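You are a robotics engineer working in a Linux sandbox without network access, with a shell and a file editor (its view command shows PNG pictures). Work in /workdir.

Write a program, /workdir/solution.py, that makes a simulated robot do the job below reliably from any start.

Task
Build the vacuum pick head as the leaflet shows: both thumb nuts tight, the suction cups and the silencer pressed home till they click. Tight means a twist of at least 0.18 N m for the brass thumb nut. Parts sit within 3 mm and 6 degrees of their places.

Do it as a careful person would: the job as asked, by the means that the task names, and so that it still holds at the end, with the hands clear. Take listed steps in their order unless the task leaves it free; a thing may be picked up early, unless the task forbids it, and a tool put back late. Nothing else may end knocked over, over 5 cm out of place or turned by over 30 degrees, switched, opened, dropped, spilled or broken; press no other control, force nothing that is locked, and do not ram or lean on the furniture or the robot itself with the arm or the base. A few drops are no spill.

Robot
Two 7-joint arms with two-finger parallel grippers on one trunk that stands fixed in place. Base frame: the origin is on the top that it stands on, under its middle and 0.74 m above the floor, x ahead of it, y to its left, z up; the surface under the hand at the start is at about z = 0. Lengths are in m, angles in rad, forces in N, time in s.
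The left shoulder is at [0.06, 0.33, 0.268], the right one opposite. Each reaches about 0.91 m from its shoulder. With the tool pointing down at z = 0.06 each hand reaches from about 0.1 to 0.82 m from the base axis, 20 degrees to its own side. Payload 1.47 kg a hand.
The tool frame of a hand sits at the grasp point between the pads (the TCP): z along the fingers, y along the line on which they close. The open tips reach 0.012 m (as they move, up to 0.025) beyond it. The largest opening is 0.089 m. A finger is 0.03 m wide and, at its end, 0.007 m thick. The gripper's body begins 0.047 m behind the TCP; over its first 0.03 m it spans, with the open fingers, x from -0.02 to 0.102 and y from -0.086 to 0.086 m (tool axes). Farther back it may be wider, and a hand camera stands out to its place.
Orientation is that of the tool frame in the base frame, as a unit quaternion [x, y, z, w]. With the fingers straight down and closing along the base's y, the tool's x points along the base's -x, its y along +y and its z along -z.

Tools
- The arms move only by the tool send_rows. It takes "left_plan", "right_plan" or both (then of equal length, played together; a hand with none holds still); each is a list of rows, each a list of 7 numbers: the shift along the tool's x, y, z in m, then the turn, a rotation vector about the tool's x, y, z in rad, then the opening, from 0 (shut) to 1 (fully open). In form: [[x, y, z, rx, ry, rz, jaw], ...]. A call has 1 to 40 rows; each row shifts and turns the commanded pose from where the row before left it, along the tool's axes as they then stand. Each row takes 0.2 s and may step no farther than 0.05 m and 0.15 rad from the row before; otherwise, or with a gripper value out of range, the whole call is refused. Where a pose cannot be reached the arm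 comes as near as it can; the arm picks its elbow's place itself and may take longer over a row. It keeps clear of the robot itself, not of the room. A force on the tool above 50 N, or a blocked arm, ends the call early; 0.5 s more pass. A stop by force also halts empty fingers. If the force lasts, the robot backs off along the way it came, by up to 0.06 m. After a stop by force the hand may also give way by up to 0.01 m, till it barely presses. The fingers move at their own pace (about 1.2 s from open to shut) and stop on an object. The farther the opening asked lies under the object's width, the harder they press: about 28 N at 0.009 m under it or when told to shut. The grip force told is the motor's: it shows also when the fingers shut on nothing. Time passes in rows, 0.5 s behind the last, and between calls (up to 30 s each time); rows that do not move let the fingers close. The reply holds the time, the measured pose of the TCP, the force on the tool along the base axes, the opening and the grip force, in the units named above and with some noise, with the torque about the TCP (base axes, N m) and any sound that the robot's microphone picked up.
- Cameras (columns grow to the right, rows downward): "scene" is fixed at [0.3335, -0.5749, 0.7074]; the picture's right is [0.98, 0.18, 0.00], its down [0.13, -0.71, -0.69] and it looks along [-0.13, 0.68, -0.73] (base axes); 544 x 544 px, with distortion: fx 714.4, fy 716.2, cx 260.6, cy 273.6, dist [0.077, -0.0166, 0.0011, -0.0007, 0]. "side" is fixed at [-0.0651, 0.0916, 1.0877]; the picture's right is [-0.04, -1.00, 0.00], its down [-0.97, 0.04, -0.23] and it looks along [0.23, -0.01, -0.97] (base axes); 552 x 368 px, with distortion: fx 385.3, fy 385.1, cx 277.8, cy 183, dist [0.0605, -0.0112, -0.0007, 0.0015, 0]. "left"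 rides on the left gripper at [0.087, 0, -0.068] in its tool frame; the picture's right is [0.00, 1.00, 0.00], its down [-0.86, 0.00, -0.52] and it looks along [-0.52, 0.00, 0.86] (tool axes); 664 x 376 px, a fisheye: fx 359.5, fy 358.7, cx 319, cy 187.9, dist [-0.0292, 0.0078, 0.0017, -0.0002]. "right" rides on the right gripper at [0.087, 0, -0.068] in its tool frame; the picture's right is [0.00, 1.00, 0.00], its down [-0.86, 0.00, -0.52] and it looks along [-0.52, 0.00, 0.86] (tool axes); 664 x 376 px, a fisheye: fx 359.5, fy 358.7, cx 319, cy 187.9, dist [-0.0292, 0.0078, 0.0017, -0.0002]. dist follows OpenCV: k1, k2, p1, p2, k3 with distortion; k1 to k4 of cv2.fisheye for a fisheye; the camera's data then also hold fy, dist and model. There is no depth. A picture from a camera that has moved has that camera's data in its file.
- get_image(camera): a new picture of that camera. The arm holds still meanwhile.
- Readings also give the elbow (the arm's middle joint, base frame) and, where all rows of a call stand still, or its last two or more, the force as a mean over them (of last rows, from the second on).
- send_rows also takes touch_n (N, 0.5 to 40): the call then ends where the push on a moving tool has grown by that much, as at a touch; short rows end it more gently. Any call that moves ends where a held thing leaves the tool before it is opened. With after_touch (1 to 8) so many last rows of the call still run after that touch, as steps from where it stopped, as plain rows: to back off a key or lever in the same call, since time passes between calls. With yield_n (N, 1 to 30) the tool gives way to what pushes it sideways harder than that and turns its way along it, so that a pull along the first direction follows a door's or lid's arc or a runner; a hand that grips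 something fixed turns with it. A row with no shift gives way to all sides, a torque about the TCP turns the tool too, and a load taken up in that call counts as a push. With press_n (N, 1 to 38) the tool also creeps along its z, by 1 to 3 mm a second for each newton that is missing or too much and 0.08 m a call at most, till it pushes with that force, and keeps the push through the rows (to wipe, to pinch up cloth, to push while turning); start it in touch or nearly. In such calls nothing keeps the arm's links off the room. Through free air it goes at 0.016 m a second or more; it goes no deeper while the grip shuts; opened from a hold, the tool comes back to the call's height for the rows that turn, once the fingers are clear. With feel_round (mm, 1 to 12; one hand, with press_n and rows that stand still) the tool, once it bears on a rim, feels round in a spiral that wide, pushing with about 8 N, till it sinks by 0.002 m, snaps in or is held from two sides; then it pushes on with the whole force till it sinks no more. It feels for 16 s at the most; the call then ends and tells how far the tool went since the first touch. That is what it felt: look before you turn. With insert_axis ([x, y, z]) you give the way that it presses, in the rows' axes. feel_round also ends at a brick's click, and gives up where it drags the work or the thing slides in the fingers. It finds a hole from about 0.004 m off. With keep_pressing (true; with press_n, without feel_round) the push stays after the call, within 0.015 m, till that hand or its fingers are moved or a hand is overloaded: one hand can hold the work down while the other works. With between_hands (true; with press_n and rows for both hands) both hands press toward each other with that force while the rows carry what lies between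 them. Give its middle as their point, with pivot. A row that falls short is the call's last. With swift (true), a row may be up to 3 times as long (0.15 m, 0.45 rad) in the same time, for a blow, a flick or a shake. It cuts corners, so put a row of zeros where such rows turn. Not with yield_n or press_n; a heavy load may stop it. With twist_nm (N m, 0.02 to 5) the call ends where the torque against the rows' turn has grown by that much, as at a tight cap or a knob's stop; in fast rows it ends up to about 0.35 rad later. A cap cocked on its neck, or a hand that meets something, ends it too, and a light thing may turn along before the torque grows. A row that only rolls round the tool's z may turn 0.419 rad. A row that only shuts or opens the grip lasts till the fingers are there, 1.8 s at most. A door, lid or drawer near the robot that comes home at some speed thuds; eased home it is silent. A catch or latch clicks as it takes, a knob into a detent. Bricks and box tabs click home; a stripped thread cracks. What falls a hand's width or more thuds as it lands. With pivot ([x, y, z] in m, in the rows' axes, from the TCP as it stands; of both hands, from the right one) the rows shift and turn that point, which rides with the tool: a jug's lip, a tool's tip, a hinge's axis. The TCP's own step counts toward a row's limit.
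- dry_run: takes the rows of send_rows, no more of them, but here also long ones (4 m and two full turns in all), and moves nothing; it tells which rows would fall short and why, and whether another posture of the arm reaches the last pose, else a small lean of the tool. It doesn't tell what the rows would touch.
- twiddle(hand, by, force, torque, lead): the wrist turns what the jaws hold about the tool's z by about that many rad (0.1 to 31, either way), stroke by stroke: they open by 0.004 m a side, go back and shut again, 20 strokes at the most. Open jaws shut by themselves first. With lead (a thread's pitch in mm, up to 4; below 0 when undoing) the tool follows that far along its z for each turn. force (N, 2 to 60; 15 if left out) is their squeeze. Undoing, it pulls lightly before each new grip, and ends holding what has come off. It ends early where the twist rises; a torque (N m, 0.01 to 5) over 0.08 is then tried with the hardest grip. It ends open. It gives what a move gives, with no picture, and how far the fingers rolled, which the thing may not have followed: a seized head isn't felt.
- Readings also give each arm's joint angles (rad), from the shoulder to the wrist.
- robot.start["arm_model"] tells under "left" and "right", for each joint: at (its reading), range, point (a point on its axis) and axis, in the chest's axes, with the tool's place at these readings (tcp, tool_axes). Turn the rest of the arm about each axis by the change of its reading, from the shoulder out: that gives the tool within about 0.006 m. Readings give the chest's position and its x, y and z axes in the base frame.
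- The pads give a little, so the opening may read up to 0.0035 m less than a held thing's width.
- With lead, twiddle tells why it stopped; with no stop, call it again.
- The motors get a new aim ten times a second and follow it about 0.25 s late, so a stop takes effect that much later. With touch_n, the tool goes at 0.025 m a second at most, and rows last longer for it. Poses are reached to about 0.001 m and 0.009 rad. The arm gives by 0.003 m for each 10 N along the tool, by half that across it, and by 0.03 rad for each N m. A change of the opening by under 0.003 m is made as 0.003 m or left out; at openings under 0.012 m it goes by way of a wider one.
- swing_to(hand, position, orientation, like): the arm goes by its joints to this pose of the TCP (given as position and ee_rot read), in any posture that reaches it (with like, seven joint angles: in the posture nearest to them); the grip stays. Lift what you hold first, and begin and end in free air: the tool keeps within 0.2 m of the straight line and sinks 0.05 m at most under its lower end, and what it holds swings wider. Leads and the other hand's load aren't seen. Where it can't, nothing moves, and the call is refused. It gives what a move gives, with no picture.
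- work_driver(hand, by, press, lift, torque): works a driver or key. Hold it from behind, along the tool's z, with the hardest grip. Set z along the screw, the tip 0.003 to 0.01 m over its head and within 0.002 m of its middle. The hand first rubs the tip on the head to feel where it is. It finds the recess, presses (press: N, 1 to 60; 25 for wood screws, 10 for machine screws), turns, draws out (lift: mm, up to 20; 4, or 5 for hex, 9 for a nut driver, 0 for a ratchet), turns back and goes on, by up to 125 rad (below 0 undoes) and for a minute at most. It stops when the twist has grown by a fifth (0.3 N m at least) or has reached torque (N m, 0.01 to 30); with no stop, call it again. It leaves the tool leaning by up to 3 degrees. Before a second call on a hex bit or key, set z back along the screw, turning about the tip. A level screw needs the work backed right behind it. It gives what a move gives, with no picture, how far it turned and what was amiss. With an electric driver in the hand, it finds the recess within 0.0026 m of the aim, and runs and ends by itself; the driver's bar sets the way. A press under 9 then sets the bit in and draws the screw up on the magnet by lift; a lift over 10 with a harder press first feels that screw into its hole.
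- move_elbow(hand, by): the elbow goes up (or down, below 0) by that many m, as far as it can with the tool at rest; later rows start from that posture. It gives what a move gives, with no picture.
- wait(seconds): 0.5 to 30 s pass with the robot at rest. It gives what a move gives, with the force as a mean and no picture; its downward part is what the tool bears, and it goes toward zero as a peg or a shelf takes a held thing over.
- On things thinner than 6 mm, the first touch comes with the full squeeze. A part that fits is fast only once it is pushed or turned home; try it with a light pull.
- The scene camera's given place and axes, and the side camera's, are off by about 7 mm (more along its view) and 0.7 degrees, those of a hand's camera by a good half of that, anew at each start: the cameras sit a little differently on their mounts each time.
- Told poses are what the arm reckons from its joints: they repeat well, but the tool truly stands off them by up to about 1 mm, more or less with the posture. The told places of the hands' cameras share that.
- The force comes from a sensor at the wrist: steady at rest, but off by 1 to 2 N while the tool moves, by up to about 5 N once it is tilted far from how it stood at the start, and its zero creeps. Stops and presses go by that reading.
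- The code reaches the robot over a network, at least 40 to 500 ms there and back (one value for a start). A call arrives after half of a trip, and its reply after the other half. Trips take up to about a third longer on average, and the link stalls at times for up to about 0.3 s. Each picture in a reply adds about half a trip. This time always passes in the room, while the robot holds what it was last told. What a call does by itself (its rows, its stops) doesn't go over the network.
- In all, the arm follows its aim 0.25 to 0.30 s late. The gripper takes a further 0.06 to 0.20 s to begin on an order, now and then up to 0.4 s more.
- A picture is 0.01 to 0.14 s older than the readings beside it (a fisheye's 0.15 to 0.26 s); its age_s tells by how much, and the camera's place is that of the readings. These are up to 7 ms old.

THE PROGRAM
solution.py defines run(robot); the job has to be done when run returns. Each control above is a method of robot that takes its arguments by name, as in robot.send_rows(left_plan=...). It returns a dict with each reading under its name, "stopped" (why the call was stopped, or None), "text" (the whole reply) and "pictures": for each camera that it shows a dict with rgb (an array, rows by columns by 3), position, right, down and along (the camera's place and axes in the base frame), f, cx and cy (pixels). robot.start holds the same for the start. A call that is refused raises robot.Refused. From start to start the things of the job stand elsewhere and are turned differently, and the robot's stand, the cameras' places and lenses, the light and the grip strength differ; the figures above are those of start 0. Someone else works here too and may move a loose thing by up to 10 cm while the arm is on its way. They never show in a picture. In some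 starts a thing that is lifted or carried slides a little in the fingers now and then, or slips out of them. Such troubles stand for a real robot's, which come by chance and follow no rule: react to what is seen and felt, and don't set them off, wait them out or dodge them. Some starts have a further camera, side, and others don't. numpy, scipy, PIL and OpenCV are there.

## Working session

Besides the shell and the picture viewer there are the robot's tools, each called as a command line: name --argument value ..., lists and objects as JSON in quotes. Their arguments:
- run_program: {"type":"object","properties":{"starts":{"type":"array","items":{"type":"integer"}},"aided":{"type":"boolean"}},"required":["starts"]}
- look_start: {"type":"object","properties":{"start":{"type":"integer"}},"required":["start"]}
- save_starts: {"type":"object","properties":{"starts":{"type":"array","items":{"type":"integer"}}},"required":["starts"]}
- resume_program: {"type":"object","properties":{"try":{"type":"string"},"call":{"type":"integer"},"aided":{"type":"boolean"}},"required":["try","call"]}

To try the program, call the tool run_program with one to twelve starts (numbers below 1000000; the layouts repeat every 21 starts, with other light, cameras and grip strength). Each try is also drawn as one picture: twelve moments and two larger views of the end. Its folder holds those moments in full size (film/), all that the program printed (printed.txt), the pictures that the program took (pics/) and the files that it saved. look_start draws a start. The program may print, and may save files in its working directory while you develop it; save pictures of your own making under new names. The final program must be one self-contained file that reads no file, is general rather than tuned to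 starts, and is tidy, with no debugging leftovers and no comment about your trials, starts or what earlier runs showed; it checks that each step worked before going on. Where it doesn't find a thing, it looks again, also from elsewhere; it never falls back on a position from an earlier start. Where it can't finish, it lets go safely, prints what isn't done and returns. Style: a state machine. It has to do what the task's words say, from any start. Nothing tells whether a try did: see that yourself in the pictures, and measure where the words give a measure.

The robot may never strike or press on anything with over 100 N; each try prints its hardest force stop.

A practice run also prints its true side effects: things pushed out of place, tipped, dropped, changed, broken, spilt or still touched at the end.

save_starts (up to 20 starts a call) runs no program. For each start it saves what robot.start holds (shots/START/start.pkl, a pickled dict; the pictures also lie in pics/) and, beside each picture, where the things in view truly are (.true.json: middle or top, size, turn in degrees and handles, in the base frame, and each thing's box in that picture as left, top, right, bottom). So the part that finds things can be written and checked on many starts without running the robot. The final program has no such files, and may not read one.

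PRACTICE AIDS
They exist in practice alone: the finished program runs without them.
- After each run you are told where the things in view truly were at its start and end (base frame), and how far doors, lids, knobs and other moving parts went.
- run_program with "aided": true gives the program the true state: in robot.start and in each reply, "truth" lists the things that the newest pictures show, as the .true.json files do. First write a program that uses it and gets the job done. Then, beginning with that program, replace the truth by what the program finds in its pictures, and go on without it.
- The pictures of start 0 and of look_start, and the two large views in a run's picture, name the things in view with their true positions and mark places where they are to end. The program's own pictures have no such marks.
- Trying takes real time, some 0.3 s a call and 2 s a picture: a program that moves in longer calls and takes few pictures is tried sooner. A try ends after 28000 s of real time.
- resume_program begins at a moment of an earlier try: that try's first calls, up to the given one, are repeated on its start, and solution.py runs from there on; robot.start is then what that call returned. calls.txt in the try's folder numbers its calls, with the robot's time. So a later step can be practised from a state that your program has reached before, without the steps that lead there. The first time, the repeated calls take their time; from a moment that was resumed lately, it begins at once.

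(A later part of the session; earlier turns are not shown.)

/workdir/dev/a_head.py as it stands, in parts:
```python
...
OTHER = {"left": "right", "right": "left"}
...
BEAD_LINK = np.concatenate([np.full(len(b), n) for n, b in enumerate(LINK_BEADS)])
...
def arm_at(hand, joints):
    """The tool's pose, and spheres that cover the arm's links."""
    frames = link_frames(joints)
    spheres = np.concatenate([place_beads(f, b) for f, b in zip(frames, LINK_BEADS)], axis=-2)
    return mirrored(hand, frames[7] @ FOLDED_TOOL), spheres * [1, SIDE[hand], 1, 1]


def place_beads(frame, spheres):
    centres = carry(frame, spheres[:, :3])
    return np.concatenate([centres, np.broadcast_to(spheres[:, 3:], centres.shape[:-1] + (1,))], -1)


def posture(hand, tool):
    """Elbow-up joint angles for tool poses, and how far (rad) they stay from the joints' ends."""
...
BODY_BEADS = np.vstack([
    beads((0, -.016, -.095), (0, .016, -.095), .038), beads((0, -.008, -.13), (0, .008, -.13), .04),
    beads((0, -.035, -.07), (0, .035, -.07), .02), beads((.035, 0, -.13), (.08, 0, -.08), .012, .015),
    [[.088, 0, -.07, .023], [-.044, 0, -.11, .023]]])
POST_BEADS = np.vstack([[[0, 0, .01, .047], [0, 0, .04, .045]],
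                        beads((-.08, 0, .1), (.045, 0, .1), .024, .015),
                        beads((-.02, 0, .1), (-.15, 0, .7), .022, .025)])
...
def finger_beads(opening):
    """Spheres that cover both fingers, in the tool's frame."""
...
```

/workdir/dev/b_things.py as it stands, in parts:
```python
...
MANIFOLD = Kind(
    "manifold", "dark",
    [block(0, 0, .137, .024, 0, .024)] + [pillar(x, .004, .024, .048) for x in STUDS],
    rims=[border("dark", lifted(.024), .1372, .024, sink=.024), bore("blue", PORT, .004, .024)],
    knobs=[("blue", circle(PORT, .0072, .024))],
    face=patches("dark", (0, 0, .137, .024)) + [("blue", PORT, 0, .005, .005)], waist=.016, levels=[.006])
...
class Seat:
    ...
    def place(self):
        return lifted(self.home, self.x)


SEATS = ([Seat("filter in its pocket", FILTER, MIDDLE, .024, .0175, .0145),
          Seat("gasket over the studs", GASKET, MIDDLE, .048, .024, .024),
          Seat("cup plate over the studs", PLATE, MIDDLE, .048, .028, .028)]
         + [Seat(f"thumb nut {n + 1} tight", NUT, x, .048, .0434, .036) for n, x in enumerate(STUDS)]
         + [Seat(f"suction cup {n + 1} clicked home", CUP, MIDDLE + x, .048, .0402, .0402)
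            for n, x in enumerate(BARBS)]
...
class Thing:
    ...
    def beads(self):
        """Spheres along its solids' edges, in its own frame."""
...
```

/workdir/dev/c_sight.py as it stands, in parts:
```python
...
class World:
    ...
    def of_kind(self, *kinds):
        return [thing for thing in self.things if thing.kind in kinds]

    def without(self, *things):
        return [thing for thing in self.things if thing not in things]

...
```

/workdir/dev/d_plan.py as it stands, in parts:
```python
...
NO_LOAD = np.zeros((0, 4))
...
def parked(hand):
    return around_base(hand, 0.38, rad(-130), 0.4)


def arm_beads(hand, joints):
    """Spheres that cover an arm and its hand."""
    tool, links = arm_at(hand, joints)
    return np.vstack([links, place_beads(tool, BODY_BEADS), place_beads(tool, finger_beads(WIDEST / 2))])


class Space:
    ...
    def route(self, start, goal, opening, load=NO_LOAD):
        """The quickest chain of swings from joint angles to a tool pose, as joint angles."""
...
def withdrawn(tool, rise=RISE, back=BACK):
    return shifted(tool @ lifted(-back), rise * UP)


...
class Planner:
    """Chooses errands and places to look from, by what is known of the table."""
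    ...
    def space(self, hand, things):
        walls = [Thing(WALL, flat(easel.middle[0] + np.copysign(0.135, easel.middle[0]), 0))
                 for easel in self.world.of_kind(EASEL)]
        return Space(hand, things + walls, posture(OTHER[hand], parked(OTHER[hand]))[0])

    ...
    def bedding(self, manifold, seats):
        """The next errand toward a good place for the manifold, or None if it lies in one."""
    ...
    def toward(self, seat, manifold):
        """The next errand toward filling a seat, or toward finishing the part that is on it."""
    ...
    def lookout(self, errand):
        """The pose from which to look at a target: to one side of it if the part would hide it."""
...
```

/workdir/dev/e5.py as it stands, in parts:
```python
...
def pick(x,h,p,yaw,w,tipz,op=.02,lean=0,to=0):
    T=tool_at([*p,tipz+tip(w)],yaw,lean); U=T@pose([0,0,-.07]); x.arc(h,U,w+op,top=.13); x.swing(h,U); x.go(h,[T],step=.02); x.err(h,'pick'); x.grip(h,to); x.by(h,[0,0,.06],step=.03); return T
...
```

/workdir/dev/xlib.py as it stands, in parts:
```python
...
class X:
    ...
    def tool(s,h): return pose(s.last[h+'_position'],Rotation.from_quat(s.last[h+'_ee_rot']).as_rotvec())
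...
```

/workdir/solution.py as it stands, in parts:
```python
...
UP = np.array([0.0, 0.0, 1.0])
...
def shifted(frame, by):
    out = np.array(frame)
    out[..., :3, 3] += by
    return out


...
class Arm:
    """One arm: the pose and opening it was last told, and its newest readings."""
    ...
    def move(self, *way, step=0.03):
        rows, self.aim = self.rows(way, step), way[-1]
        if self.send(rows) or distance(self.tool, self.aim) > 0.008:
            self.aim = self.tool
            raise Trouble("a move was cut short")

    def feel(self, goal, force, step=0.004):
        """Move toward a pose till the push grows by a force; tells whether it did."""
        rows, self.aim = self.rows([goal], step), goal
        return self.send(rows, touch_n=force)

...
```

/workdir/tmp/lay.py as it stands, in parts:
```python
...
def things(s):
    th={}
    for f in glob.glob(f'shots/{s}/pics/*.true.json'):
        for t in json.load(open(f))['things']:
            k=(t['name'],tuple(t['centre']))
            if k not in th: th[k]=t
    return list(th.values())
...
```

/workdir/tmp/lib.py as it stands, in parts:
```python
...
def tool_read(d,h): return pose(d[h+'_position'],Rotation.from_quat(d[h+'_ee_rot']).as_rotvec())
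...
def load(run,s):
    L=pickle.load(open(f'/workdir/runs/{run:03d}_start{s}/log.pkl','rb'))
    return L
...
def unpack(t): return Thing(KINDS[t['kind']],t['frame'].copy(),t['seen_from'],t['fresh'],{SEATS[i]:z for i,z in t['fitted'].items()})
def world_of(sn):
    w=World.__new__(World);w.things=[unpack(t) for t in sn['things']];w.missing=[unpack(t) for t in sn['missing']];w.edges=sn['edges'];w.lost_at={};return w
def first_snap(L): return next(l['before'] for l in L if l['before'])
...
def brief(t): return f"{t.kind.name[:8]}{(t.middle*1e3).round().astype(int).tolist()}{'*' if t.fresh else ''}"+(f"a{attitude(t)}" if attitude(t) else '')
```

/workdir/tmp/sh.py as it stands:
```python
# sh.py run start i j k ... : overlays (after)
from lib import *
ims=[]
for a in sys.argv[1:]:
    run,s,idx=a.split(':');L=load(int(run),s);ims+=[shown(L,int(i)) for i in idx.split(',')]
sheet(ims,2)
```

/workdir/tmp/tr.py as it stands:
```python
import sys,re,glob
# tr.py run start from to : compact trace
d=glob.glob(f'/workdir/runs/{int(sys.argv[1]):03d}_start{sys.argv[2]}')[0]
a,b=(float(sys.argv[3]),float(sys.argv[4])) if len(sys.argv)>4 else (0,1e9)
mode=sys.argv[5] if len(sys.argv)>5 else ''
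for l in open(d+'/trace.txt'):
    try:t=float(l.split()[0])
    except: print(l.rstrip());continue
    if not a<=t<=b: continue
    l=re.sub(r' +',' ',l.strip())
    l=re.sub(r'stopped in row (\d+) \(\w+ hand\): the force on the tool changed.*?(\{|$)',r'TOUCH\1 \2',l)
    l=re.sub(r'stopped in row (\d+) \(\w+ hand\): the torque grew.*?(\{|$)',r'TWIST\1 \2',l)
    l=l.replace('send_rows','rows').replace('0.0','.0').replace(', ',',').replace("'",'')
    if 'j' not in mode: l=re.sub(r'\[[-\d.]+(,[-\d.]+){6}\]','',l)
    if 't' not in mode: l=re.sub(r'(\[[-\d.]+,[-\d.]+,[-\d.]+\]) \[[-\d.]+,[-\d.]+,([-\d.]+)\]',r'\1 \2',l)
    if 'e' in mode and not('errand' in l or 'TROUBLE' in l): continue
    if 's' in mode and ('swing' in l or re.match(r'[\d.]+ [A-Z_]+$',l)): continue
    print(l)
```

View /workdir/tmp/m.png

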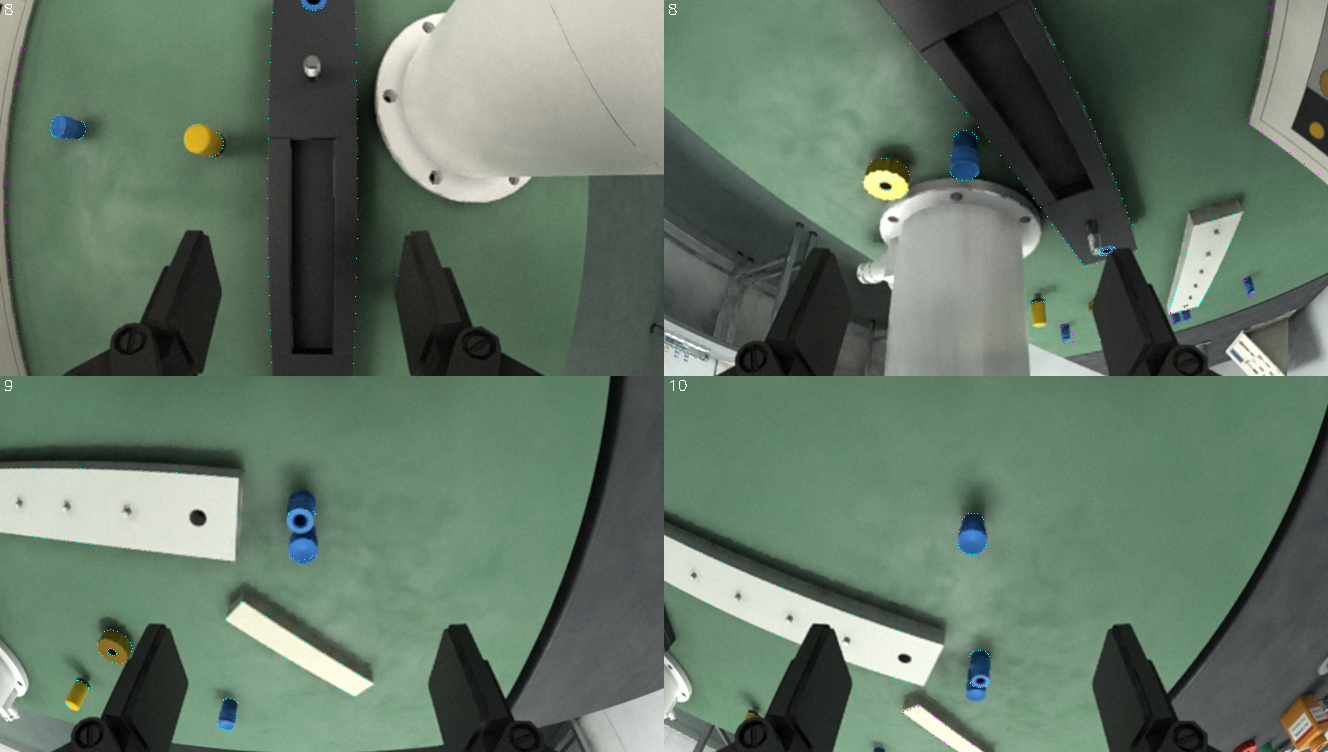

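```bash
cd /workdir && for d in runs/011_* runs/012_*; do echo -n "$d "; grep -m1 "errand.*manifold" $d/trace.txt | cut -c10-150; done
cat > dev/x_lift.py <<'EOF'

def run(robot):
    a=Arm(robot,'right'); a.width=0
    def show(t,r=None): print(t,a.tool[:3,3].round(4),a.force,a.torque,a.opening,a.joints.round(2))
    show('start')
    for k in range(8):
        s=a.feel(shifted(a.aim,0.005*UP),20,0.0025); show(f'up{k} {s}')
    robot.get_image(camera='scene'); robot.get_image(camera='right')
    for k in range(8):
        s=a.feel(shifted(a.aim,[0,0.004,0]),10,0.002); show(f'y{k} {s}')
    robot.get_image(camera='scene'); robot.get_image(camera='right')
EOF
cat dev/[a-f]_*.py dev/x_lift.py > solution.py
```

```text
runs/011_start0  errand left manifold att 0 -> aside cost 2.6 open 0.064 lean -15 [0.1595 0.2030 0.0315] [0.2400 0.1400 0.0000] cpu 1.0
runs/011_start10  errand left manifold att 0 -> aside cost 1.2 open 0.064 lean 0 [0.2395 -0.2334 0.0282] [0.3200 -0.2400 0.0000] cpu 0.8
runs/011_start11  errand left manifold att 0 -> aside cost 2.6 open 0.064 lean -15 [0.1596 0.2018 0.0312] [0.3800 -0.1000 0.0000] cpu 1.1
runs/011_start16 runs/011_start8  errand left manifold att 0 -> aside cost 2.7 open 0.064 lean -15 [0.1597 0.2023 0.0314] [0.2600 0.2000 0.0000] cpu 1.1
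runs/012_start0  errand right manifold att 0 -> aside cost 4.2 open 0.064 lean 0 [0.1599 0.2352 0.0279] [0.1800 0.0600 0.0000] cpu 1.1
runs/012_start1  errand right manifold att 0 -> aside cost 3.1 open 0.064 lean 30 [0.1605 -0.2610 0.0326] [0.2400 -0.1400 0.0000] cpu 1.0
runs/012_start12  errand right manifold att 0 -> aside cost 3.5 open 0.064 lean 15 [0.1903 0.2616 0.0304] [0.2800 0.0800 0.0000] cpu 1.1
runs/012_start13  errand right manifold att 0 -> aside cost 1.2 open 0.064 lean -15 [0.1601 -0.1610 0.0308] [0.3200 0.1000 0.0000] cpu 0.9
runs/012_start16  errand left manifold att 0 -> aside cost 5.1 open 0.055 lean 15 [0.1599 -0.2614 0.0308] [0.3400 0.1800 0.0000] cpu 1.0
runs/012_start2  errand right manifold att 0 -> aside cost 3.7 open 0.064 lean 15 [0.1596 0.2309 0.0308] [0.4200 -0.1800 0.0000] cpu 1.1
runs/012_start3  errand left manifold att 0 -> aside cost 3.4 open 0.064 lean 30 [0.1610 0.2313 0.0320] [0.3400 -0.1800 0.0000] cpu 1.2
runs/012_start4  errand right manifold att 0 -> aside cost 1.3 open 0.064 lean -0 [0.1603 0.2332 0.0279] [0.4000 -0.1800 0.0000] cpu 1.0
runs/012_start5  errand right manifold att 0 -> aside cost 3.0 open 0.064 lean 0 [0.1901 0.2157 0.0277] [0.2800 0.1000 0.0000] cpu 1.1
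runs/012_start8  errand left manifold att 0 -> aside cost 3.0 open 0.064 lean 30 [0.1596 0.2313 0.0323] [0.2600 0.2000 0.0000] cpu 1.1
```

resume_program --try "012_start1" --call 43 --aided true

```text
start 1: the program ran to its end; ended at 90 s after 20 calls; force stops 0; side effects: ph manifold is still touched; picture: runs/013_start1/film.png
truly, at the start (base frame, m): sintered filter middle [0.03, -0.634, 0.007], turned 47.0 degrees; hard gasket middle [0.211, 0.042, 0.016], turned -73.0 degrees; cup plate middle [0.265, 0.109, 0.022], turned 120.0 degrees; brass thumb nut middle [0.059, -0.444, 0.008], turned -12.0 degrees; brass thumb nut middle [0.083, -0.497, 0.008], turned 74.0 degrees; suction cup middle [0.251, -0.654, 0.012], turned -31.0 degrees; suction cup middle [0.101, -0.222, 0.012], turned -8.0 degrees; suction cup middle [0.117, -0.672, 0.012], turned 9.0 degrees; suction cup middle [0.331, -0.317, 0.012], turned 12.0 degrees; suction cup middle [0.083, -0.615, 0.012], turned -77.0 degrees; plug-in silencer middle [0.22, -0.302, 0.02], turned -167.0 degrees; pick head leaflet middle [0.516, -0.243, 0.133], turned -93.0 degrees; plate rest middle [0.254, 0.055, 0.007], turned -73.0 degrees; peg board middle [0.217, -0.632, 0.011], turned -97.0 degrees; vacuum manifold middle [0.16, -0.265, 0.024], turned -90.0 degrees
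truly, at the end (base frame, m): sintered filter middle [0.03, -0.634, 0.007], turned 47.0 degrees; hard gasket middle [0.211, 0.042, 0.016], turned -73.0 degrees; cup plate middle [0.265, 0.109, 0.022], turned 120.0 degrees; brass thumb nut middle [0.059, -0.444, 0.008], turned -12.0 degrees; brass thumb nut middle [0.083, -0.497, 0.008], turned 74.0 degrees; suction cup middle [0.251, -0.654, 0.012], turned -31.0 degrees; suction cup middle [0.101, -0.222, 0.012], turned -8.0 degrees; suction cup middle [0.117, -0.672, 0.012], turned 9.0 degrees; suction cup middle [0.331, -0.317, 0.012], turned 12.0 degrees; suction cup middle [0.083, -0.615, 0.012], turned -77.0 degrees; plug-in silencer middle [0.22, -0.302, 0.02], turned -167.0 degrees; vacuum manifold middle [0.161, -0.234, 0.063], turned -88.0 degrees; plate rest middle [0.254, 0.055, 0.007], turned -73.0 degrees; pick head leaflet middle [0.516, -0.243, 0.133], turned -93.0 degrees; peg board middle [0.217, -0.632, 0.011], turned -97.0 degrees
start [ 0.16   -0.2618  0.0321] [-0.7  0.8  1.4] [-0.05  0.08 -0.07] 0.048 [ 0.95 -0.4   0.09  3.1  -0.29  0.92  2.83]
up0 False [ 0.1593 -0.2621  0.0353] [-0.1  0.4 -6.3] [-0.02 -0.03  0.02] 0.048 [ 0.96 -0.43  0.09  3.1  -0.28  0.94  2.83]
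up1 False [ 0.1599 -0.2621  0.0419] [ 0.2  0.5 -6.7] [-0.05  0.01 -0.02] 0.048 [ 0.99 -0.46  0.05  3.1  -0.28  0.99  2.82]
up2 False [ 0.1595 -0.262   0.0443] [  0.9  -0.9 -15.2] [ 0.34 -0.25  0.06] 0.048 [ 1.   -0.5   0.05  3.11 -0.28  1.    2.82]
up3 False [ 0.1618 -0.2607  0.0516] [  7.8  -1.1 -10.3] [ 0.21 -0.21  0.57] 0.048 [ 1.   -0.53  0.06  3.1  -0.28  1.03  2.8 ]
up4 False [ 0.1619 -0.2604  0.056 ] [  7.5   0.3 -10.6] [ 0.3  -0.26  0.52] 0.048 [ 1.   -0.56  0.05  3.1  -0.27  1.06  2.79]
up5 False [ 0.162  -0.2601  0.0608] [  8.6   0.3 -11.3] [ 0.3  -0.29  0.58] 0.048 [ 1.01 -0.59  0.06  3.1  -0.26  1.09  2.78]
up6 False [ 0.1619 -0.2603  0.0658] [  8.4   0.2 -11. ] [ 0.3  -0.29  0.56] 0.048 [ 1.01 -0.61  0.06  3.09 -0.26  1.12  2.78]
up7 False [ 0.1621 -0.2602  0.0709] [  7.5   0.3 -10.7] [ 0.29 -0.27  0.51] 0.048 [ 1.01 -0.63  0.06  3.08 -0.25  1.15  2.77]
y0 False [ 0.1619 -0.2584  0.0711] [ 7.5 -3.3 -8.4] [ 0.03 -0.21  0.6 ] 0.048 [ 1.02 -0.61  0.06  3.07 -0.25  1.14  2.78]
y1 False [ 0.1617 -0.255   0.0715] [ 8.2 -4.  -7.2] [-0.07 -0.2   0.68] 0.048 [ 1.02 -0.59  0.07  3.06 -0.24  1.14  2.78]
y2 False [ 0.1615 -0.2502  0.0713] [ 7.9 -4.1 -6. ] [-0.16 -0.17  0.7 ] 0.048 [ 1.02 -0.56  0.08  3.04 -0.24  1.13  2.79]
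y3 False [ 0.1616 -0.2461  0.0717] [ 6.9 -3.8 -7.2] [-0.02 -0.17  0.63] 0.048 [ 1.03 -0.55  0.08  3.03 -0.23  1.13  2.79]
y4 False [ 0.1615 -0.2415  0.0712] [ 6.3 -3.3 -6.1] [-0.11 -0.14  0.59] 0.048 [ 1.03 -0.52  0.09  3.02 -0.23  1.12  2.8 ]
y5 False [ 0.1615 -0.2377  0.0717] [ 6.5 -3.5 -6.2] [-0.08 -0.15  0.65] 0.048 [ 1.03 -0.5   0.09  3.01 -0.22  1.12  2.8 ]
y6 False [ 0.1612 -0.2333  0.0718] [ 6.  -3.4 -7. ] [ 0.   -0.17  0.65] 0.048 [ 1.04 -0.49  0.1   3.   -0.22  1.12  2.81]
y7 False [ 0.1611 -0.2298  0.0716] [ 5.8 -3.  -6.3] [-0.12 -0.16  0.66] 0.048 [ 1.04 -0.47  0.1   2.98 -0.21  1.11  2.82]
```

```bash
cd /workdir && cat > dev/x_lift.py <<'EOF'

def run(robot):
    a=Arm(robot,'right'); a.width=0
    def show(t,r=None): print(t,a.tool[:3,3].round(4),a.force,a.torque,a.opening,a.joints.round(1))
    T=a.tool.copy()
    a.move(shifted(T,[0,0,.004]),shifted(T,[.012,0,.006]),step=.004)
    for z in (.006,.011,.016,.03,.06,.1,.14,.18,.22,.26):
        try:
            a.move(shifted(T,[.015,0,z]),step=.02)
            s=a.feel(shifted(T,[-.012,0,z]),3,0.002); show(f'z{z} {s}')
            a.move(shifted(T,[.015,0,z]),step=.02)
        except Trouble as e: show(e)
        if z==.06: robot.get_image(camera='scene'); robot.get_image(camera='right')
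EOF
cat dev/[a-f]_*.py dev/x_lift.py > solution.py
```

```text
(no output)
```

resume_program --try "012_start1" --call 43

```text
start 1: the program ran to its end; ended at 124 s after 33 calls; force stops 0; side effects: ph manifold is still touched; picture: runs/014_start1/film.png
truly, at the start (base frame, m): sintered filter middle [0.03, -0.634, 0.007], turned 47.0 degrees; hard gasket middle [0.211, 0.042, 0.016], turned -73.0 degrees; cup plate middle [0.265, 0.109, 0.022], turned 120.0 degrees; brass thumb nut middle [0.059, -0.444, 0.008], turned -12.0 degrees; brass thumb nut middle [0.083, -0.497, 0.008], turned 74.0 degrees; suction cup middle [0.251, -0.654, 0.012], turned -31.0 degrees; suction cup middle [0.101, -0.222, 0.012], turned -8.0 degrees; suction cup middle [0.117, -0.672, 0.012], turned 9.0 degrees; suction cup middle [0.331, -0.317, 0.012], turned 12.0 degrees; suction cup middle [0.083, -0.615, 0.012], turned -77.0 degrees; plug-in silencer middle [0.22, -0.302, 0.02], turned -167.0 degrees; pick head leaflet middle [0.516, -0.243, 0.133], turned -93.0 degrees; plate rest middle [0.254, 0.055, 0.007], turned -73.0 degrees; peg board middle [0.217, -0.632, 0.011], turned -97.0 degrees; vacuum manifold middle [0.16, -0.265, 0.024], turned -90.0 degrees
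truly, at the end (base frame, m): sintered filter middle [0.03, -0.634, 0.007], turned 47.0 degrees; hard gasket middle [0.211, 0.042, 0.016], turned -73.0 degrees; cup plate middle [0.265, 0.109, 0.022], turned 120.0 degrees; brass thumb nut middle [0.059, -0.444, 0.008], turned -12.0 degrees; brass thumb nut middle [0.083, -0.497, 0.008], turned 74.0 degrees; suction cup middle [0.251, -0.654, 0.012], turned -31.0 degrees; suction cup middle [0.101, -0.222, 0.012], turned -8.0 degrees; suction cup middle [0.117, -0.672, 0.012], turned 9.0 degrees; suction cup middle [0.331, -0.317, 0.012], turned 12.0 degrees; suction cup middle [0.083, -0.615, 0.012], turned -77.0 degrees; plug-in silencer middle [0.22, -0.302, 0.02], turned -167.0 degrees; vacuum manifold middle [0.176, -0.265, 0.284], turned -90.0 degrees; pick head leaflet middle [0.516, -0.243, 0.133], turned -93.0 degrees; plate rest middle [0.254, 0.055, 0.007], turned -73.0 degrees
z0.006 False [ 0.1542 -0.2617  0.0382] [ 0.1  0.2 -6.5] [ 0.   -0.01  0.  ] 0.048 [ 1.  -0.5  0.1  3.1 -0.3  1.   2.8]
z0.011 False [ 0.1572 -0.2617  0.0432] [ 0.2  0.1 -7. ] [ 0.01 -0.01 -0.01] 0.048 [ 1.  -0.5  0.1  3.1 -0.3  1.   2.8]
a move was cut short [ 0.1845 -0.2621  0.0423] [ 0.1  0.2 -6.5] [-0.01 -0.01  0.  ] 0.048 [ 0.9 -0.4  0.   3.1 -0.4  0.9  2.8]
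z0.016 True [ 0.164  -0.261   0.0497] [ 1.4 -0.1 -6.7] [ 0.02 -0.01  0.07] 0.048 [ 1.  -0.5  0.1  3.1 -0.3  1.   2.8]
z0.03 True [ 0.1645 -0.2622  0.0615] [ 1.1  0.7 -6.8] [ 0.   -0.02  0.04] 0.048 [ 1.  -0.6  0.1  3.1 -0.3  1.1  2.8]
z0.06 True [ 0.1639 -0.2615  0.092 ] [ 1.7  0.2 -6.4] [ 0.07 -0.07  0.14] 0.048 [ 1.  -0.7  0.1  3.  -0.2  1.3  2.7]
z0.1 True [ 0.1527 -0.2618  0.1323] [ 2.1  0.4 -6.5] [ 0.04 -0.06  0.14] 0.048 [ 1.  -0.8  0.1  3.  -0.2  1.5  2.7]
z0.14 True [ 0.153  -0.2618  0.1714] [ 2.   0.4 -6.9] [ 0.04 -0.05  0.13] 0.048 [ 1.  -0.9  0.1  2.9 -0.2  1.6  2.7]
z0.18 False [ 0.1488 -0.2613  0.2113] [ 0.2  0.2 -6.6] [-0.01  0.01  0.  ] 0.048 [ 1.  -0.9  0.1  2.8 -0.1  1.7  2.6]
z0.22 True [ 0.1514 -0.2614  0.2523] [ 0.8  0.6 -7. ] [ 0.04 -0.03  0.03] 0.048 [ 1.  -1.   0.1  2.7 -0.2  1.8  2.6]
z0.26 True [ 0.1582 -0.2624  0.291 ] [ 1.5  0.7 -7. ] [-0.01 -0.07  0.1 ] 0.048 [ 0.9 -0.9  0.1  2.6 -0.2  1.9  2.5]
```

```bash
cd /workdir
cat tmp/t33.py; python tmp/t33.py 12 2 3 4 8 16 12 5| grep -i manif | head -30; python tmp/tr.py 12 2 60 130 | cut -c1-150 | head -40
```

```text
# held part: prior hold / fitted hold against truth, in the tool frame (mm)
from lib import *
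for a in sys.argv[2:]:
    L=load(int(sys.argv[1]),a);o=[]
    for i,l in enumerate(L):
        sn=l['before']
        if not(sn and sn['held'] and l['truth'] and l.get('after') and l['after']['held']): continue
        k=KINDS[sn['held']['kind']];T=tool_read(l['read'],l['cam'])
        c=[t for t in l['truth'] if NAMES.get(t['name']) is k]
        if not c: continue
        def err(h):
            F=T@h;t=min(c,key=lambda t:np.linalg.norm(F[:3,3]-t['centre']));m=carry(F,(0,0,{MANIFOLD:.024,PLATE:.01}.get(k,k.top/2)))
            return (T[:3,:3].T@(t['centre']-m)*1e3).round(1).tolist(),round(t['tilt']-np.degrees(np.arccos(F[2,2])))
        b,tb=err(sn['hold']);f,tf=err(l['after']['hold'])
        o.append(f"{i}{k.name[:3]}{b}{tb or ''}>{[f[0],f[2]]}{tf or ''}".replace(' ',''))
    print(a,*o)
69.6 swing_to l 0 [0.3576 0.5229 0.3695] [-0.3,.0,0.4] .0 .0139 
73.3 swing_to l 0 [-0.1836 0.6219 0.4001] [-0.1,0.2,-0.1] .0 .0139 
75.9 swing_to r 0 [0.2117 -0.6522 0.3664] [-0.2,0.1,-0.2] .01 .0888 
78.3 swing_to r 0 [0.3896 -0.3292 0.3296] [-0.1,0.2,0.2] .0 .0888 
80.9 swing_to r 0 [0.1594 0.2204 0.1141] [-0.5,0.8,-0.3] .0 .0888 
82.4 rows r 1 [0.1593 0.2207 0.1145] [.0,0.9,-0.2] .01 .064 
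83.8 picture 8
83.8 CHOOSE
83.8 errand right manifold att 0 -> aside cost 1.2 open .064 lean 15 [0.1603 0.2307 .0309] [0.4200 -0.1800 .0000] cpu 0.9
83.8 GRASP
88.2 rows r 4 [0.1603 0.2261 .0502] [0.1,0.1,-0.3] .02 .064 
90.2 rows r 5 {touch_n: 4} [0.1605 0.2311 .0311] [-0.3,0.1,-0.1] .01 .064 
92.4 rows r 1 [0.1603 0.2309 .0307] [-0.1,0.3,-0.3] .0 .0479 
94.1 rows r 4 [0.1626 0.2192 0.1144] [3.0,1.0,-8.0] -0.36 .0479 
94.1 CARRY
96.3 swing_to r 0 [0.3426 -0.1742 0.1144] [-0.2,.0,-6.5] -.01 .0479 
97.7 picture 9
97.7 SET_DOWN
101.2 rows r 7 [0.4190 -0.1841 .0394] [-0.2,-0.2,-5.1] -.05 .0479 
102.8 rows r 6 {touch_n: 3} [0.4188 -0.1837 .0382] [.0,.0,-6.8] .01 .0479  TOUCH3 
102.8 TROUBLE SET_DOWN the manifold met something above the table
102.8 RECOVER
106.6 rows r 4 [0.4165 -0.1932 0.1139] [.0,0.4,-6.8] .01 .0479 
106.6 CARRY
108.8 swing_to r 0 [0.3968 -0.1426 0.1144] [-0.1,0.4,-6.8] .02 .0479 
110.3 picture 10
110.3 SET_DOWN
114.0 rows r 7 [0.4426 -.0818 .0395] [-0.2,0.5,-6.8] .02 .0479 
116.2 rows r 6 {touch_n: 3} [0.4430 -.0818 .0322] [-0.4,0.6,-6.1] .0 .0479  TOUCH6 
116.2 RELEASE
118.5 rows r 1 [0.4426 -.0834 .0323] [0.3,1.0,-0.3] .05 .0637 
120.2 rows r 4 [0.4508 -.0918 0.1151] [-0.4,0.5,-0.5] .02 .0637 
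121.6 picture 11
121.6 CHOOSE
121.6 errand right manifold att 0 -> aside cost 1.6 open .064 lean -0 [0.4402 -.0781 .0278] [0.4200 -0.1800 .0000] cpu 1.0
121.6 APPROACH
126.9 swing_to r 0 [0.2932 -.0964 0.3304] [-0.1,0.1,0.4] .0 .0637 
129.5 swing_to r 0 [0.4405 -.0783 0.1125] [-0.1,-0.2,.0] .01 .0637 
```

```bash
cd /workdir && cat >> tmp/lib.py <<'EOF'
class FA: pass
def planner_at(L,i,which='after'):
    l=L[i];w=world_of(l[which]);a=FA();a.hand=l['cam'];a.joints=np.array(l['read'][a.hand+'_joint angles']);a.tool=tool_read(l['read'],a.hand)
    p=Planner(w,a);return p,w,a
def parts_gap(space,q,opening,load=NO_LOAD):
    tools,links=arm_at(space.hand,q);out={}
    o=OTHER[space.hand];ob=arm_beads(o,posture(o,parked(o))[0])
    mine={'fing':place_beads(tools,finger_beads(opening)),'body':place_beads(tools,BODY_BEADS),**{f'L{n}':links[:,BEAD_LINK==n] for n in range(2,7)}}
    if len(load): mine['load']=place_beads(tools,load)
    theirs={'post':POST_BEADS[None],'other':ob[None],**{f'own{n}':links[:,BEAD_LINK==n] for n in range(0,4)}}
    for a,A in mine.items():
        for b,B in theirs.items():
            if a[0]=='L' and b[:3]=='own' and int(a[1])-int(b[3])<3: continue
            d=np.linalg.norm(A[:,:,None,:3]-B[:,None,:,:3],axis=-1)-A[:,:,None,3]-B[:,None,:,3]
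            d=d.min(axis=(1,2));out[a+'/'+b]=(round(1e3*d.min()),int(d.argmin()))
    return dict(sorted(out.items(),key=lambda x:x[1])[:4])
EOF
cat > tmp/t40.py <<'EOF'
from lib import *
def rep(sp,q0,way,op,load=NO_LOAD):
    for q in way:
        W=np.linspace(q0,q,31);P=arm_at(sp.hand,W)[0][:,:3,3]
        print('  ',q.round(2),P[-1].round(3),'bulge',np.linalg.norm(P-np.linspace(P[0],P[-1],31),axis=1).max().round(3),'sink',(min(P[0,2],P[-1,2])-P[:,2].min()).round(3),parts_gap(sp,W,op,load));q0=q
# start 0
L=load(12,0);sn=first_snap(L) if any(l['before'] for l in L) else None
for s,i in((0,None),(4,40),(13,28),(1,8)):
    L=load(12,s)
    if i is None: i=8;p,w,a=planner_at(L,i,'before')
    else: p,w,a=planner_at(L,i)
    man=w.of_kind(MANIFOLD)[0];todo=[x for x in SEATS if x not in man.fitted]
    if s in(4,13): p.bed=man.frame
    if s==0: a.hand='left'
    e=p.bedding(man,todo) or p.toward(todo[0],man);print(s,e.hand,e.thing.kind.name,e.pick[:3,3].round(3),e.place[:3,3].round(3))
    a.hand=e.hand
    if s==0: a.joints=np.array([0,-.5,0,2.2,0,1.4,0])
    if s in(0,4):
        sp=p.space(e.hand,w.things);op=.0884 if s==0 else .03;rep(sp,a.joints,sp.route(a.joints,withdrawn(e.pick),op),op)
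    else:
        sp=p.space(e.hand,w.without(e.thing));ld=place_beads(e.hold,e.thing.beads());op=e.thing.kind.width
        q0=posture(e.hand,withdrawn(e.pick))[0] if s==13 else np.array([1.0,-0.9,0.1,2.4,-0.2,2.0,2.6])
        w.things.remove(e.thing)
        rep(sp,q0,sp.route(q0,p.lookout(e),op,ld),op,ld)
EOF
cd tmp && OMP_NUM_THREADS=1 python t40.py
```

```text
0 right manifold [0.16  0.235 0.028] [0.18  0.06  0.028]
   [ 1.4   0.47  0.    1.76 -0.    0.92 -0.18] [0.16  0.235 0.113] bulge 0.148 sink 0.0 {'L6/other': (16, 30), 'body/other': (30, 30), 'fing/other': (33, 30), 'L5/other': (48, 30)}
4 left suction cup [ 0.178 -0.239  0.036] [ 0.417 -0.123  0.076]
   [ 1.37  0.48  0.    1.71 -0.    0.95  1.89] [ 0.178 -0.239  0.121] bulge 0.016 sink 0.0 {'L6/other': (23, 30), 'body/other': (35, 30), 'L5/other': (44, 30), 'fing/other': (81, 30)}
13 right suction cup [ 0.108 -0.229  0.034] [0.323 0.178 0.074]
   [ 1.3   0.64  0.    1.39 -0.45  1.41 -0.91] [0.308 0.192 0.154] bulge 0.05 sink 0.0 {'L6/other': (21, 30), 'L5/other': (32, 30), 'fing/own0': (60, 0), 'load/own0': (70, 0)}
1 right manifold [ 0.16  -0.262  0.032] [ 0.244 -0.14   0.033]
   [ 0.71  0.04  0.    2.35  0.36  1.18 -2.65] [ 0.264 -0.064  0.112] bulge 0.037 sink 0.0 {'load/own1': (40, 0), 'load/post': (51, 25), 'fing/own1': (66, 0), 'load/own2': (87, 0)}
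```

```bash
cd /workdir && cut -c1-130 runs/012_start8/printed.txt | head -12; python tmp/tr.py 12 8 125 260 | grep -v "CHOOSE$" | cut -c1-170
```

```text
[134 p14] CARRY: a swing was stopped
[153 p16] CARRY: a swing was stopped
[164 p18] CHOOSE: the suction cup does not show clearly
[177 p20] CHOOSE: the suction cup does not show clearly
[188 p22] CHOOSE: the suction cup does not show clearly
[202 p24] CHOOSE: the suction cup does not show clearly
[232 p28] CHOOSE: the suction cup does not show clearly
[246 p30] CHOOSE: the suction cup does not show clearly
[260 p32] CHOOSE: the suction cup does not show clearly
[274 p34] CHOOSE: the suction cup does not show clearly
[294 p36] CHOOSE: the suction cup does not show clearly
[308 p38] CHOOSE: the suction cup does not show clearly
125.3 rows l 4 [0.1564 0.5592 .0551] [0.3,0.1,0.1] .01 .0644 
127.2 rows l 6 {touch_n: 4} [0.1571 0.5595 .0347] [0.3,0.5,0.1] .02 .0644 
129.2 rows l 1 [0.1566 0.5595 .0348] [0.1,0.1,.0] .01 .0481 
131.4 rows l 4 [0.1568 0.5605 0.1200] [.0,0.2,-0.5] .0 .0481 
131.4 CARRY
133.7 swing_to l 0 [0.3594 0.3042 0.1298] [.0,1.3,0.2] .03 .0187  stopped (left hand): the held thing left the tool; the commanded pose is now the measured one
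133.7 POSTURE OFF [ 0.6 -0.4 0. 2.7 -0. 0.8 1.3]
133.7 TROUBLE CARRY a swing was stopped
133.7 RECOVER
136.8 rows l 1 [0.3592 0.3052 0.1295] [0.1,0.1,0.2] .01 .0644 
137.8 picture 15
137.8 errand left gasket att 0 -> gasket over the studs cost 1.6 open .064 lean 0 [0.3660 0.3592 .0226] [0.2778 0.2166 .0238] cpu 0.4
137.8 APPROACH
141.9 swing_to l 0 [0.3661 0.3602 0.1076] [0.1,.0,0.2] .01 .0644 
143.0 picture 16
143.0 errand left gasket att 0 -> gasket over the studs cost 1.5 open .064 lean -0 [0.3658 0.3594 .0226] [0.2778 0.2166 .0238] cpu 0.2
143.0 GRASP
145.5 rows l 4 [0.3659 0.3599 .0422] [0.3,0.1,0.4] .01 .0644 
147.1 rows l 5 {touch_n: 4} [0.3661 0.3598 .0224] [0.4,.0,0.1] .01 .0644 
148.9 rows l 1 [0.3664 0.3599 .0232] [-0.7,-0.1,3.1] -.01 .0481 
150.3 rows l 4 [0.3656 0.3601 0.1072] [0.2,0.2,-0.7] .01 .0481 
150.3 CARRY
151.5 swing_to l 0 [0.3655 0.3604 0.1760] [0.2,.0,-0.5] .01 .0481 
153.4 swing_to l 0 [0.3548 0.1890 0.1344] [-0.1,0.2,-0.1] .01 .0196  stopped (left hand): the held thing left the tool; the commanded pose is now the measured one
153.4 TROUBLE CARRY a swing was stopped
153.4 RECOVER
156.3 rows l 1 [0.3547 0.1890 0.1343] [-0.1,0.1,0.3] .01 .0641 
157.4 picture 17
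157.4 errand left suction cup att 0 -> aside cost 2.5 open .031 lean 0 [0.2787 0.1295 .0411] [0.3200 .0800 .0000] cpu 1.5
157.4 APPROACH
162.1 swing_to l 0 [0.2782 0.1296 0.1259] [-0.1,0.6,.0] .01 .0641 
163.3 rows l 1 [0.2789 0.1301 0.1257] [.0,.0,-0.2] .01 .0308 
164.4 picture 18
164.4 TROUBLE CHOOSE the suction cup does not show clearly
164.4 RECOVER
168.6 picture 19
168.6 errand left suction cup att 0 -> aside cost 3.0 open .031 lean 0 [0.2787 0.1295 .0411] [0.3200 .0800 .0000] cpu 2.2
168.6 APPROACH
175.9 swing_to l 0 [0.2793 0.1304 0.1262] [.0,.0,0.1] .01 .0308 
177.0 picture 20
177.0 TROUBLE CHOOSE the suction cup does not show clearly
177.0 RECOVER
181.5 picture 21
181.5 errand left suction cup att 0 -> aside cost 3.0 open .031 lean 15 [0.2763 0.1253 .0441] [0.3200 .0800 .0000] cpu 2.8
181.5 APPROACH
186.8 swing_to l 0 [0.2817 0.1350 0.1276] [-0.1,0.1,0.2] .02 .0308 
187.8 picture 22
187.8 TROUBLE CHOOSE the suction cup does not show clearly
187.8 RECOVER
193.8 picture 23
193.8 errand left suction cup att 0 -> aside cost 3.4 open .031 lean -15 [0.2754 0.1329 .0441] [0.3200 .0800 .0000] cpu 3.3
193.8 APPROACH
201.0 swing_to l 0 [0.2828 0.1258 0.1282] [0.4,-0.1,.0] .02 .0308 
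202.2 picture 24
202.2 TROUBLE CHOOSE the suction cup does not show clearly
202.2 RECOVER
207.9 picture 25
207.9 errand left suction cup att 0 -> aside cost 3.2 open .031 lean -15 [0.2763 0.1253 .0441] [0.3200 .0800 .0000] cpu 3.1
207.9 APPROACH
214.3 swing_to l 0 [0.2819 0.1348 0.1276] [0.2,-0.1,-0.1] -.01 .0308 
215.4 picture 26
215.4 SEARCH
219.7 swing_to l 0 [.0835 -0.1844 0.1173] [0.4,0.2,0.4] .01 .0308 
222.5 rows l 1 [.0832 -0.1846 0.1177] [0.4,.0,-0.1] .01 .0887 
223.6 picture 27
223.6 errand left suction cup att 0 -> aside cost 3.1 open .031 lean -15 [0.2763 0.1253 .0441] [0.1600 -0.1200 .0000] cpu 2.9
223.6 APPROACH
229.0 swing_to l 0 [0.2814 0.1349 0.1279] [-0.3,-0.1,-0.2] .02 .0887 
230.6 rows l 1 [0.2812 0.1340 0.1274] [.0,-0.1,0.1] .01 .0311 
231.7 picture 28
231.7 TROUBLE CHOOSE the suction cup does not show clearly
231.7 RECOVER
238.1 picture 29
238.1 errand left suction cup att 0 -> aside cost 3.5 open .031 lean 0 [0.2787 0.1295 .0411] [0.3200 .0800 .0000] cpu 3.0
238.1 APPROACH
245.0 swing_to l 0 [0.2792 0.1293 0.1260] [0.3,0.2,0.2] .0 .0311 
246.1 picture 30
246.1 TROUBLE CHOOSE the suction cup does not show clearly
246.1 RECOVER
252.2 picture 31
252.2 errand left suction cup att 0 -> aside cost 3.6 open .031 lean 30 [0.2786 0.1293 .0454] [0.3200 .0800 .0000] cpu 3.6
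252.2 APPROACH
258.7 swing_to l 0 [0.2688 0.1119 0.1253] [0.3,.0,0.1] .04 .0311 
259.7 picture 32
259.7 TROUBLE CHOOSE the suction cup does not show clearly
259.7 RECOVER
```

```bash
cd /workdir/tmp && python sh.py 12:8:14,15,16,17,18,22; python - <<'EOF'
from lib import *
L=load(12,8)
for i in (14,16,17,18):
    print(i,[(t['name'][-6:],t['centre'],t['tilt']) for t in L[i]['truth'] if t['name'][-3:] in('cup','ket','old')])
    print('  ',[brief(unpack(t)) for t in L[i]['after']['things'] if t['kind'][-3:] in('cup','ket','old')])
EOF
```

```text
14 [('gasket', [0.157, 0.56, 0.016], 0), ('on cup', [0.032, -0.067, 0.012], 0), ('on cup', [0.185, -0.043, 0.012], 0), ('on cup', [0.279, 0.129, 0.012], 0), ('on cup', [0.254, -0.272, 0.012], 0), ('on cup', [0.303, -0.189, 0.012], 0), ('nifold', [0.26, 0.199, 0.024], 0)]
   ['suction [253, -272, 13]', 'suction [32, -67, 12]', 'suction [185, -43, 12]', 'manifold[260, 199, 12]', 'suction [279, 129, 12]', 'suction [302, -187, 12]', 'gasket[157, 560, 16]*']
16 [('gasket', [0.341, 0.347, 0.002], 0), ('on cup', [0.032, -0.067, 0.012], 0), ('on cup', [0.185, -0.043, 0.012], 0), ('on cup', [0.279, 0.129, 0.012], 0), ('on cup', [0.254, -0.272, 0.012], 0), ('on cup', [0.303, -0.189, 0.012], 0), ('nifold', [0.26, 0.199, 0.024], 0)]
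   ['suction [253, -272, 13]', 'suction [32, -67, 12]', 'suction [185, -43, 12]', 'manifold[260, 199, 12]', 'suction [279, 129, 12]', 'gasket[341, 347, 1]*', 'suction [302, -187, 12]']
17 [('gasket', [0.298, 0.16, 0.002], 0), ('on cup', [0.032, -0.067, 0.012], 0), ('on cup', [0.185, -0.043, 0.012], 0), ('on cup', [0.261, 0.124, 0.009], 78), ('on cup', [0.254, -0.272, 0.012], 0), ('on cup', [0.303, -0.189, 0.012], 0), ('nifold', [0.26, 0.199, 0.024], 0)]
   ['suction [253, -272, 13]', 'suction [32, -67, 12]', 'suction [185, -43, 12]', 'suction [279, 129, 12]', 'suction [302, -187, 12]', 'manifold[260, 199, 12]*', 'gasket[298, 160, 2]*', 'suction [259, 124, 8]*a1']
18 [('gasket', [0.298, 0.16, 0.002], 0), ('on cup', [0.032, -0.067, 0.012], 0), ('on cup', [0.185, -0.043, 0.012], 0), ('on cup', [0.261, 0.124, 0.009], 78), ('on cup', [0.254, -0.272, 0.012], 0), ('on cup', [0.303, -0.189, 0.012], 0), ('nifold', [0.26, 0.199, 0.024], 0)]
   ['suction [32, -67, 12]', 'suction [185, -43, 12]', 'suction [279, 129, 12]', 'suction [259, 124, 8]a1', 'manifold[260, 199, 12]*', 'gasket[297, 161, 2]*', 'suction [303, -187, 12]*', 'suction [255, -269, 12]*']
```

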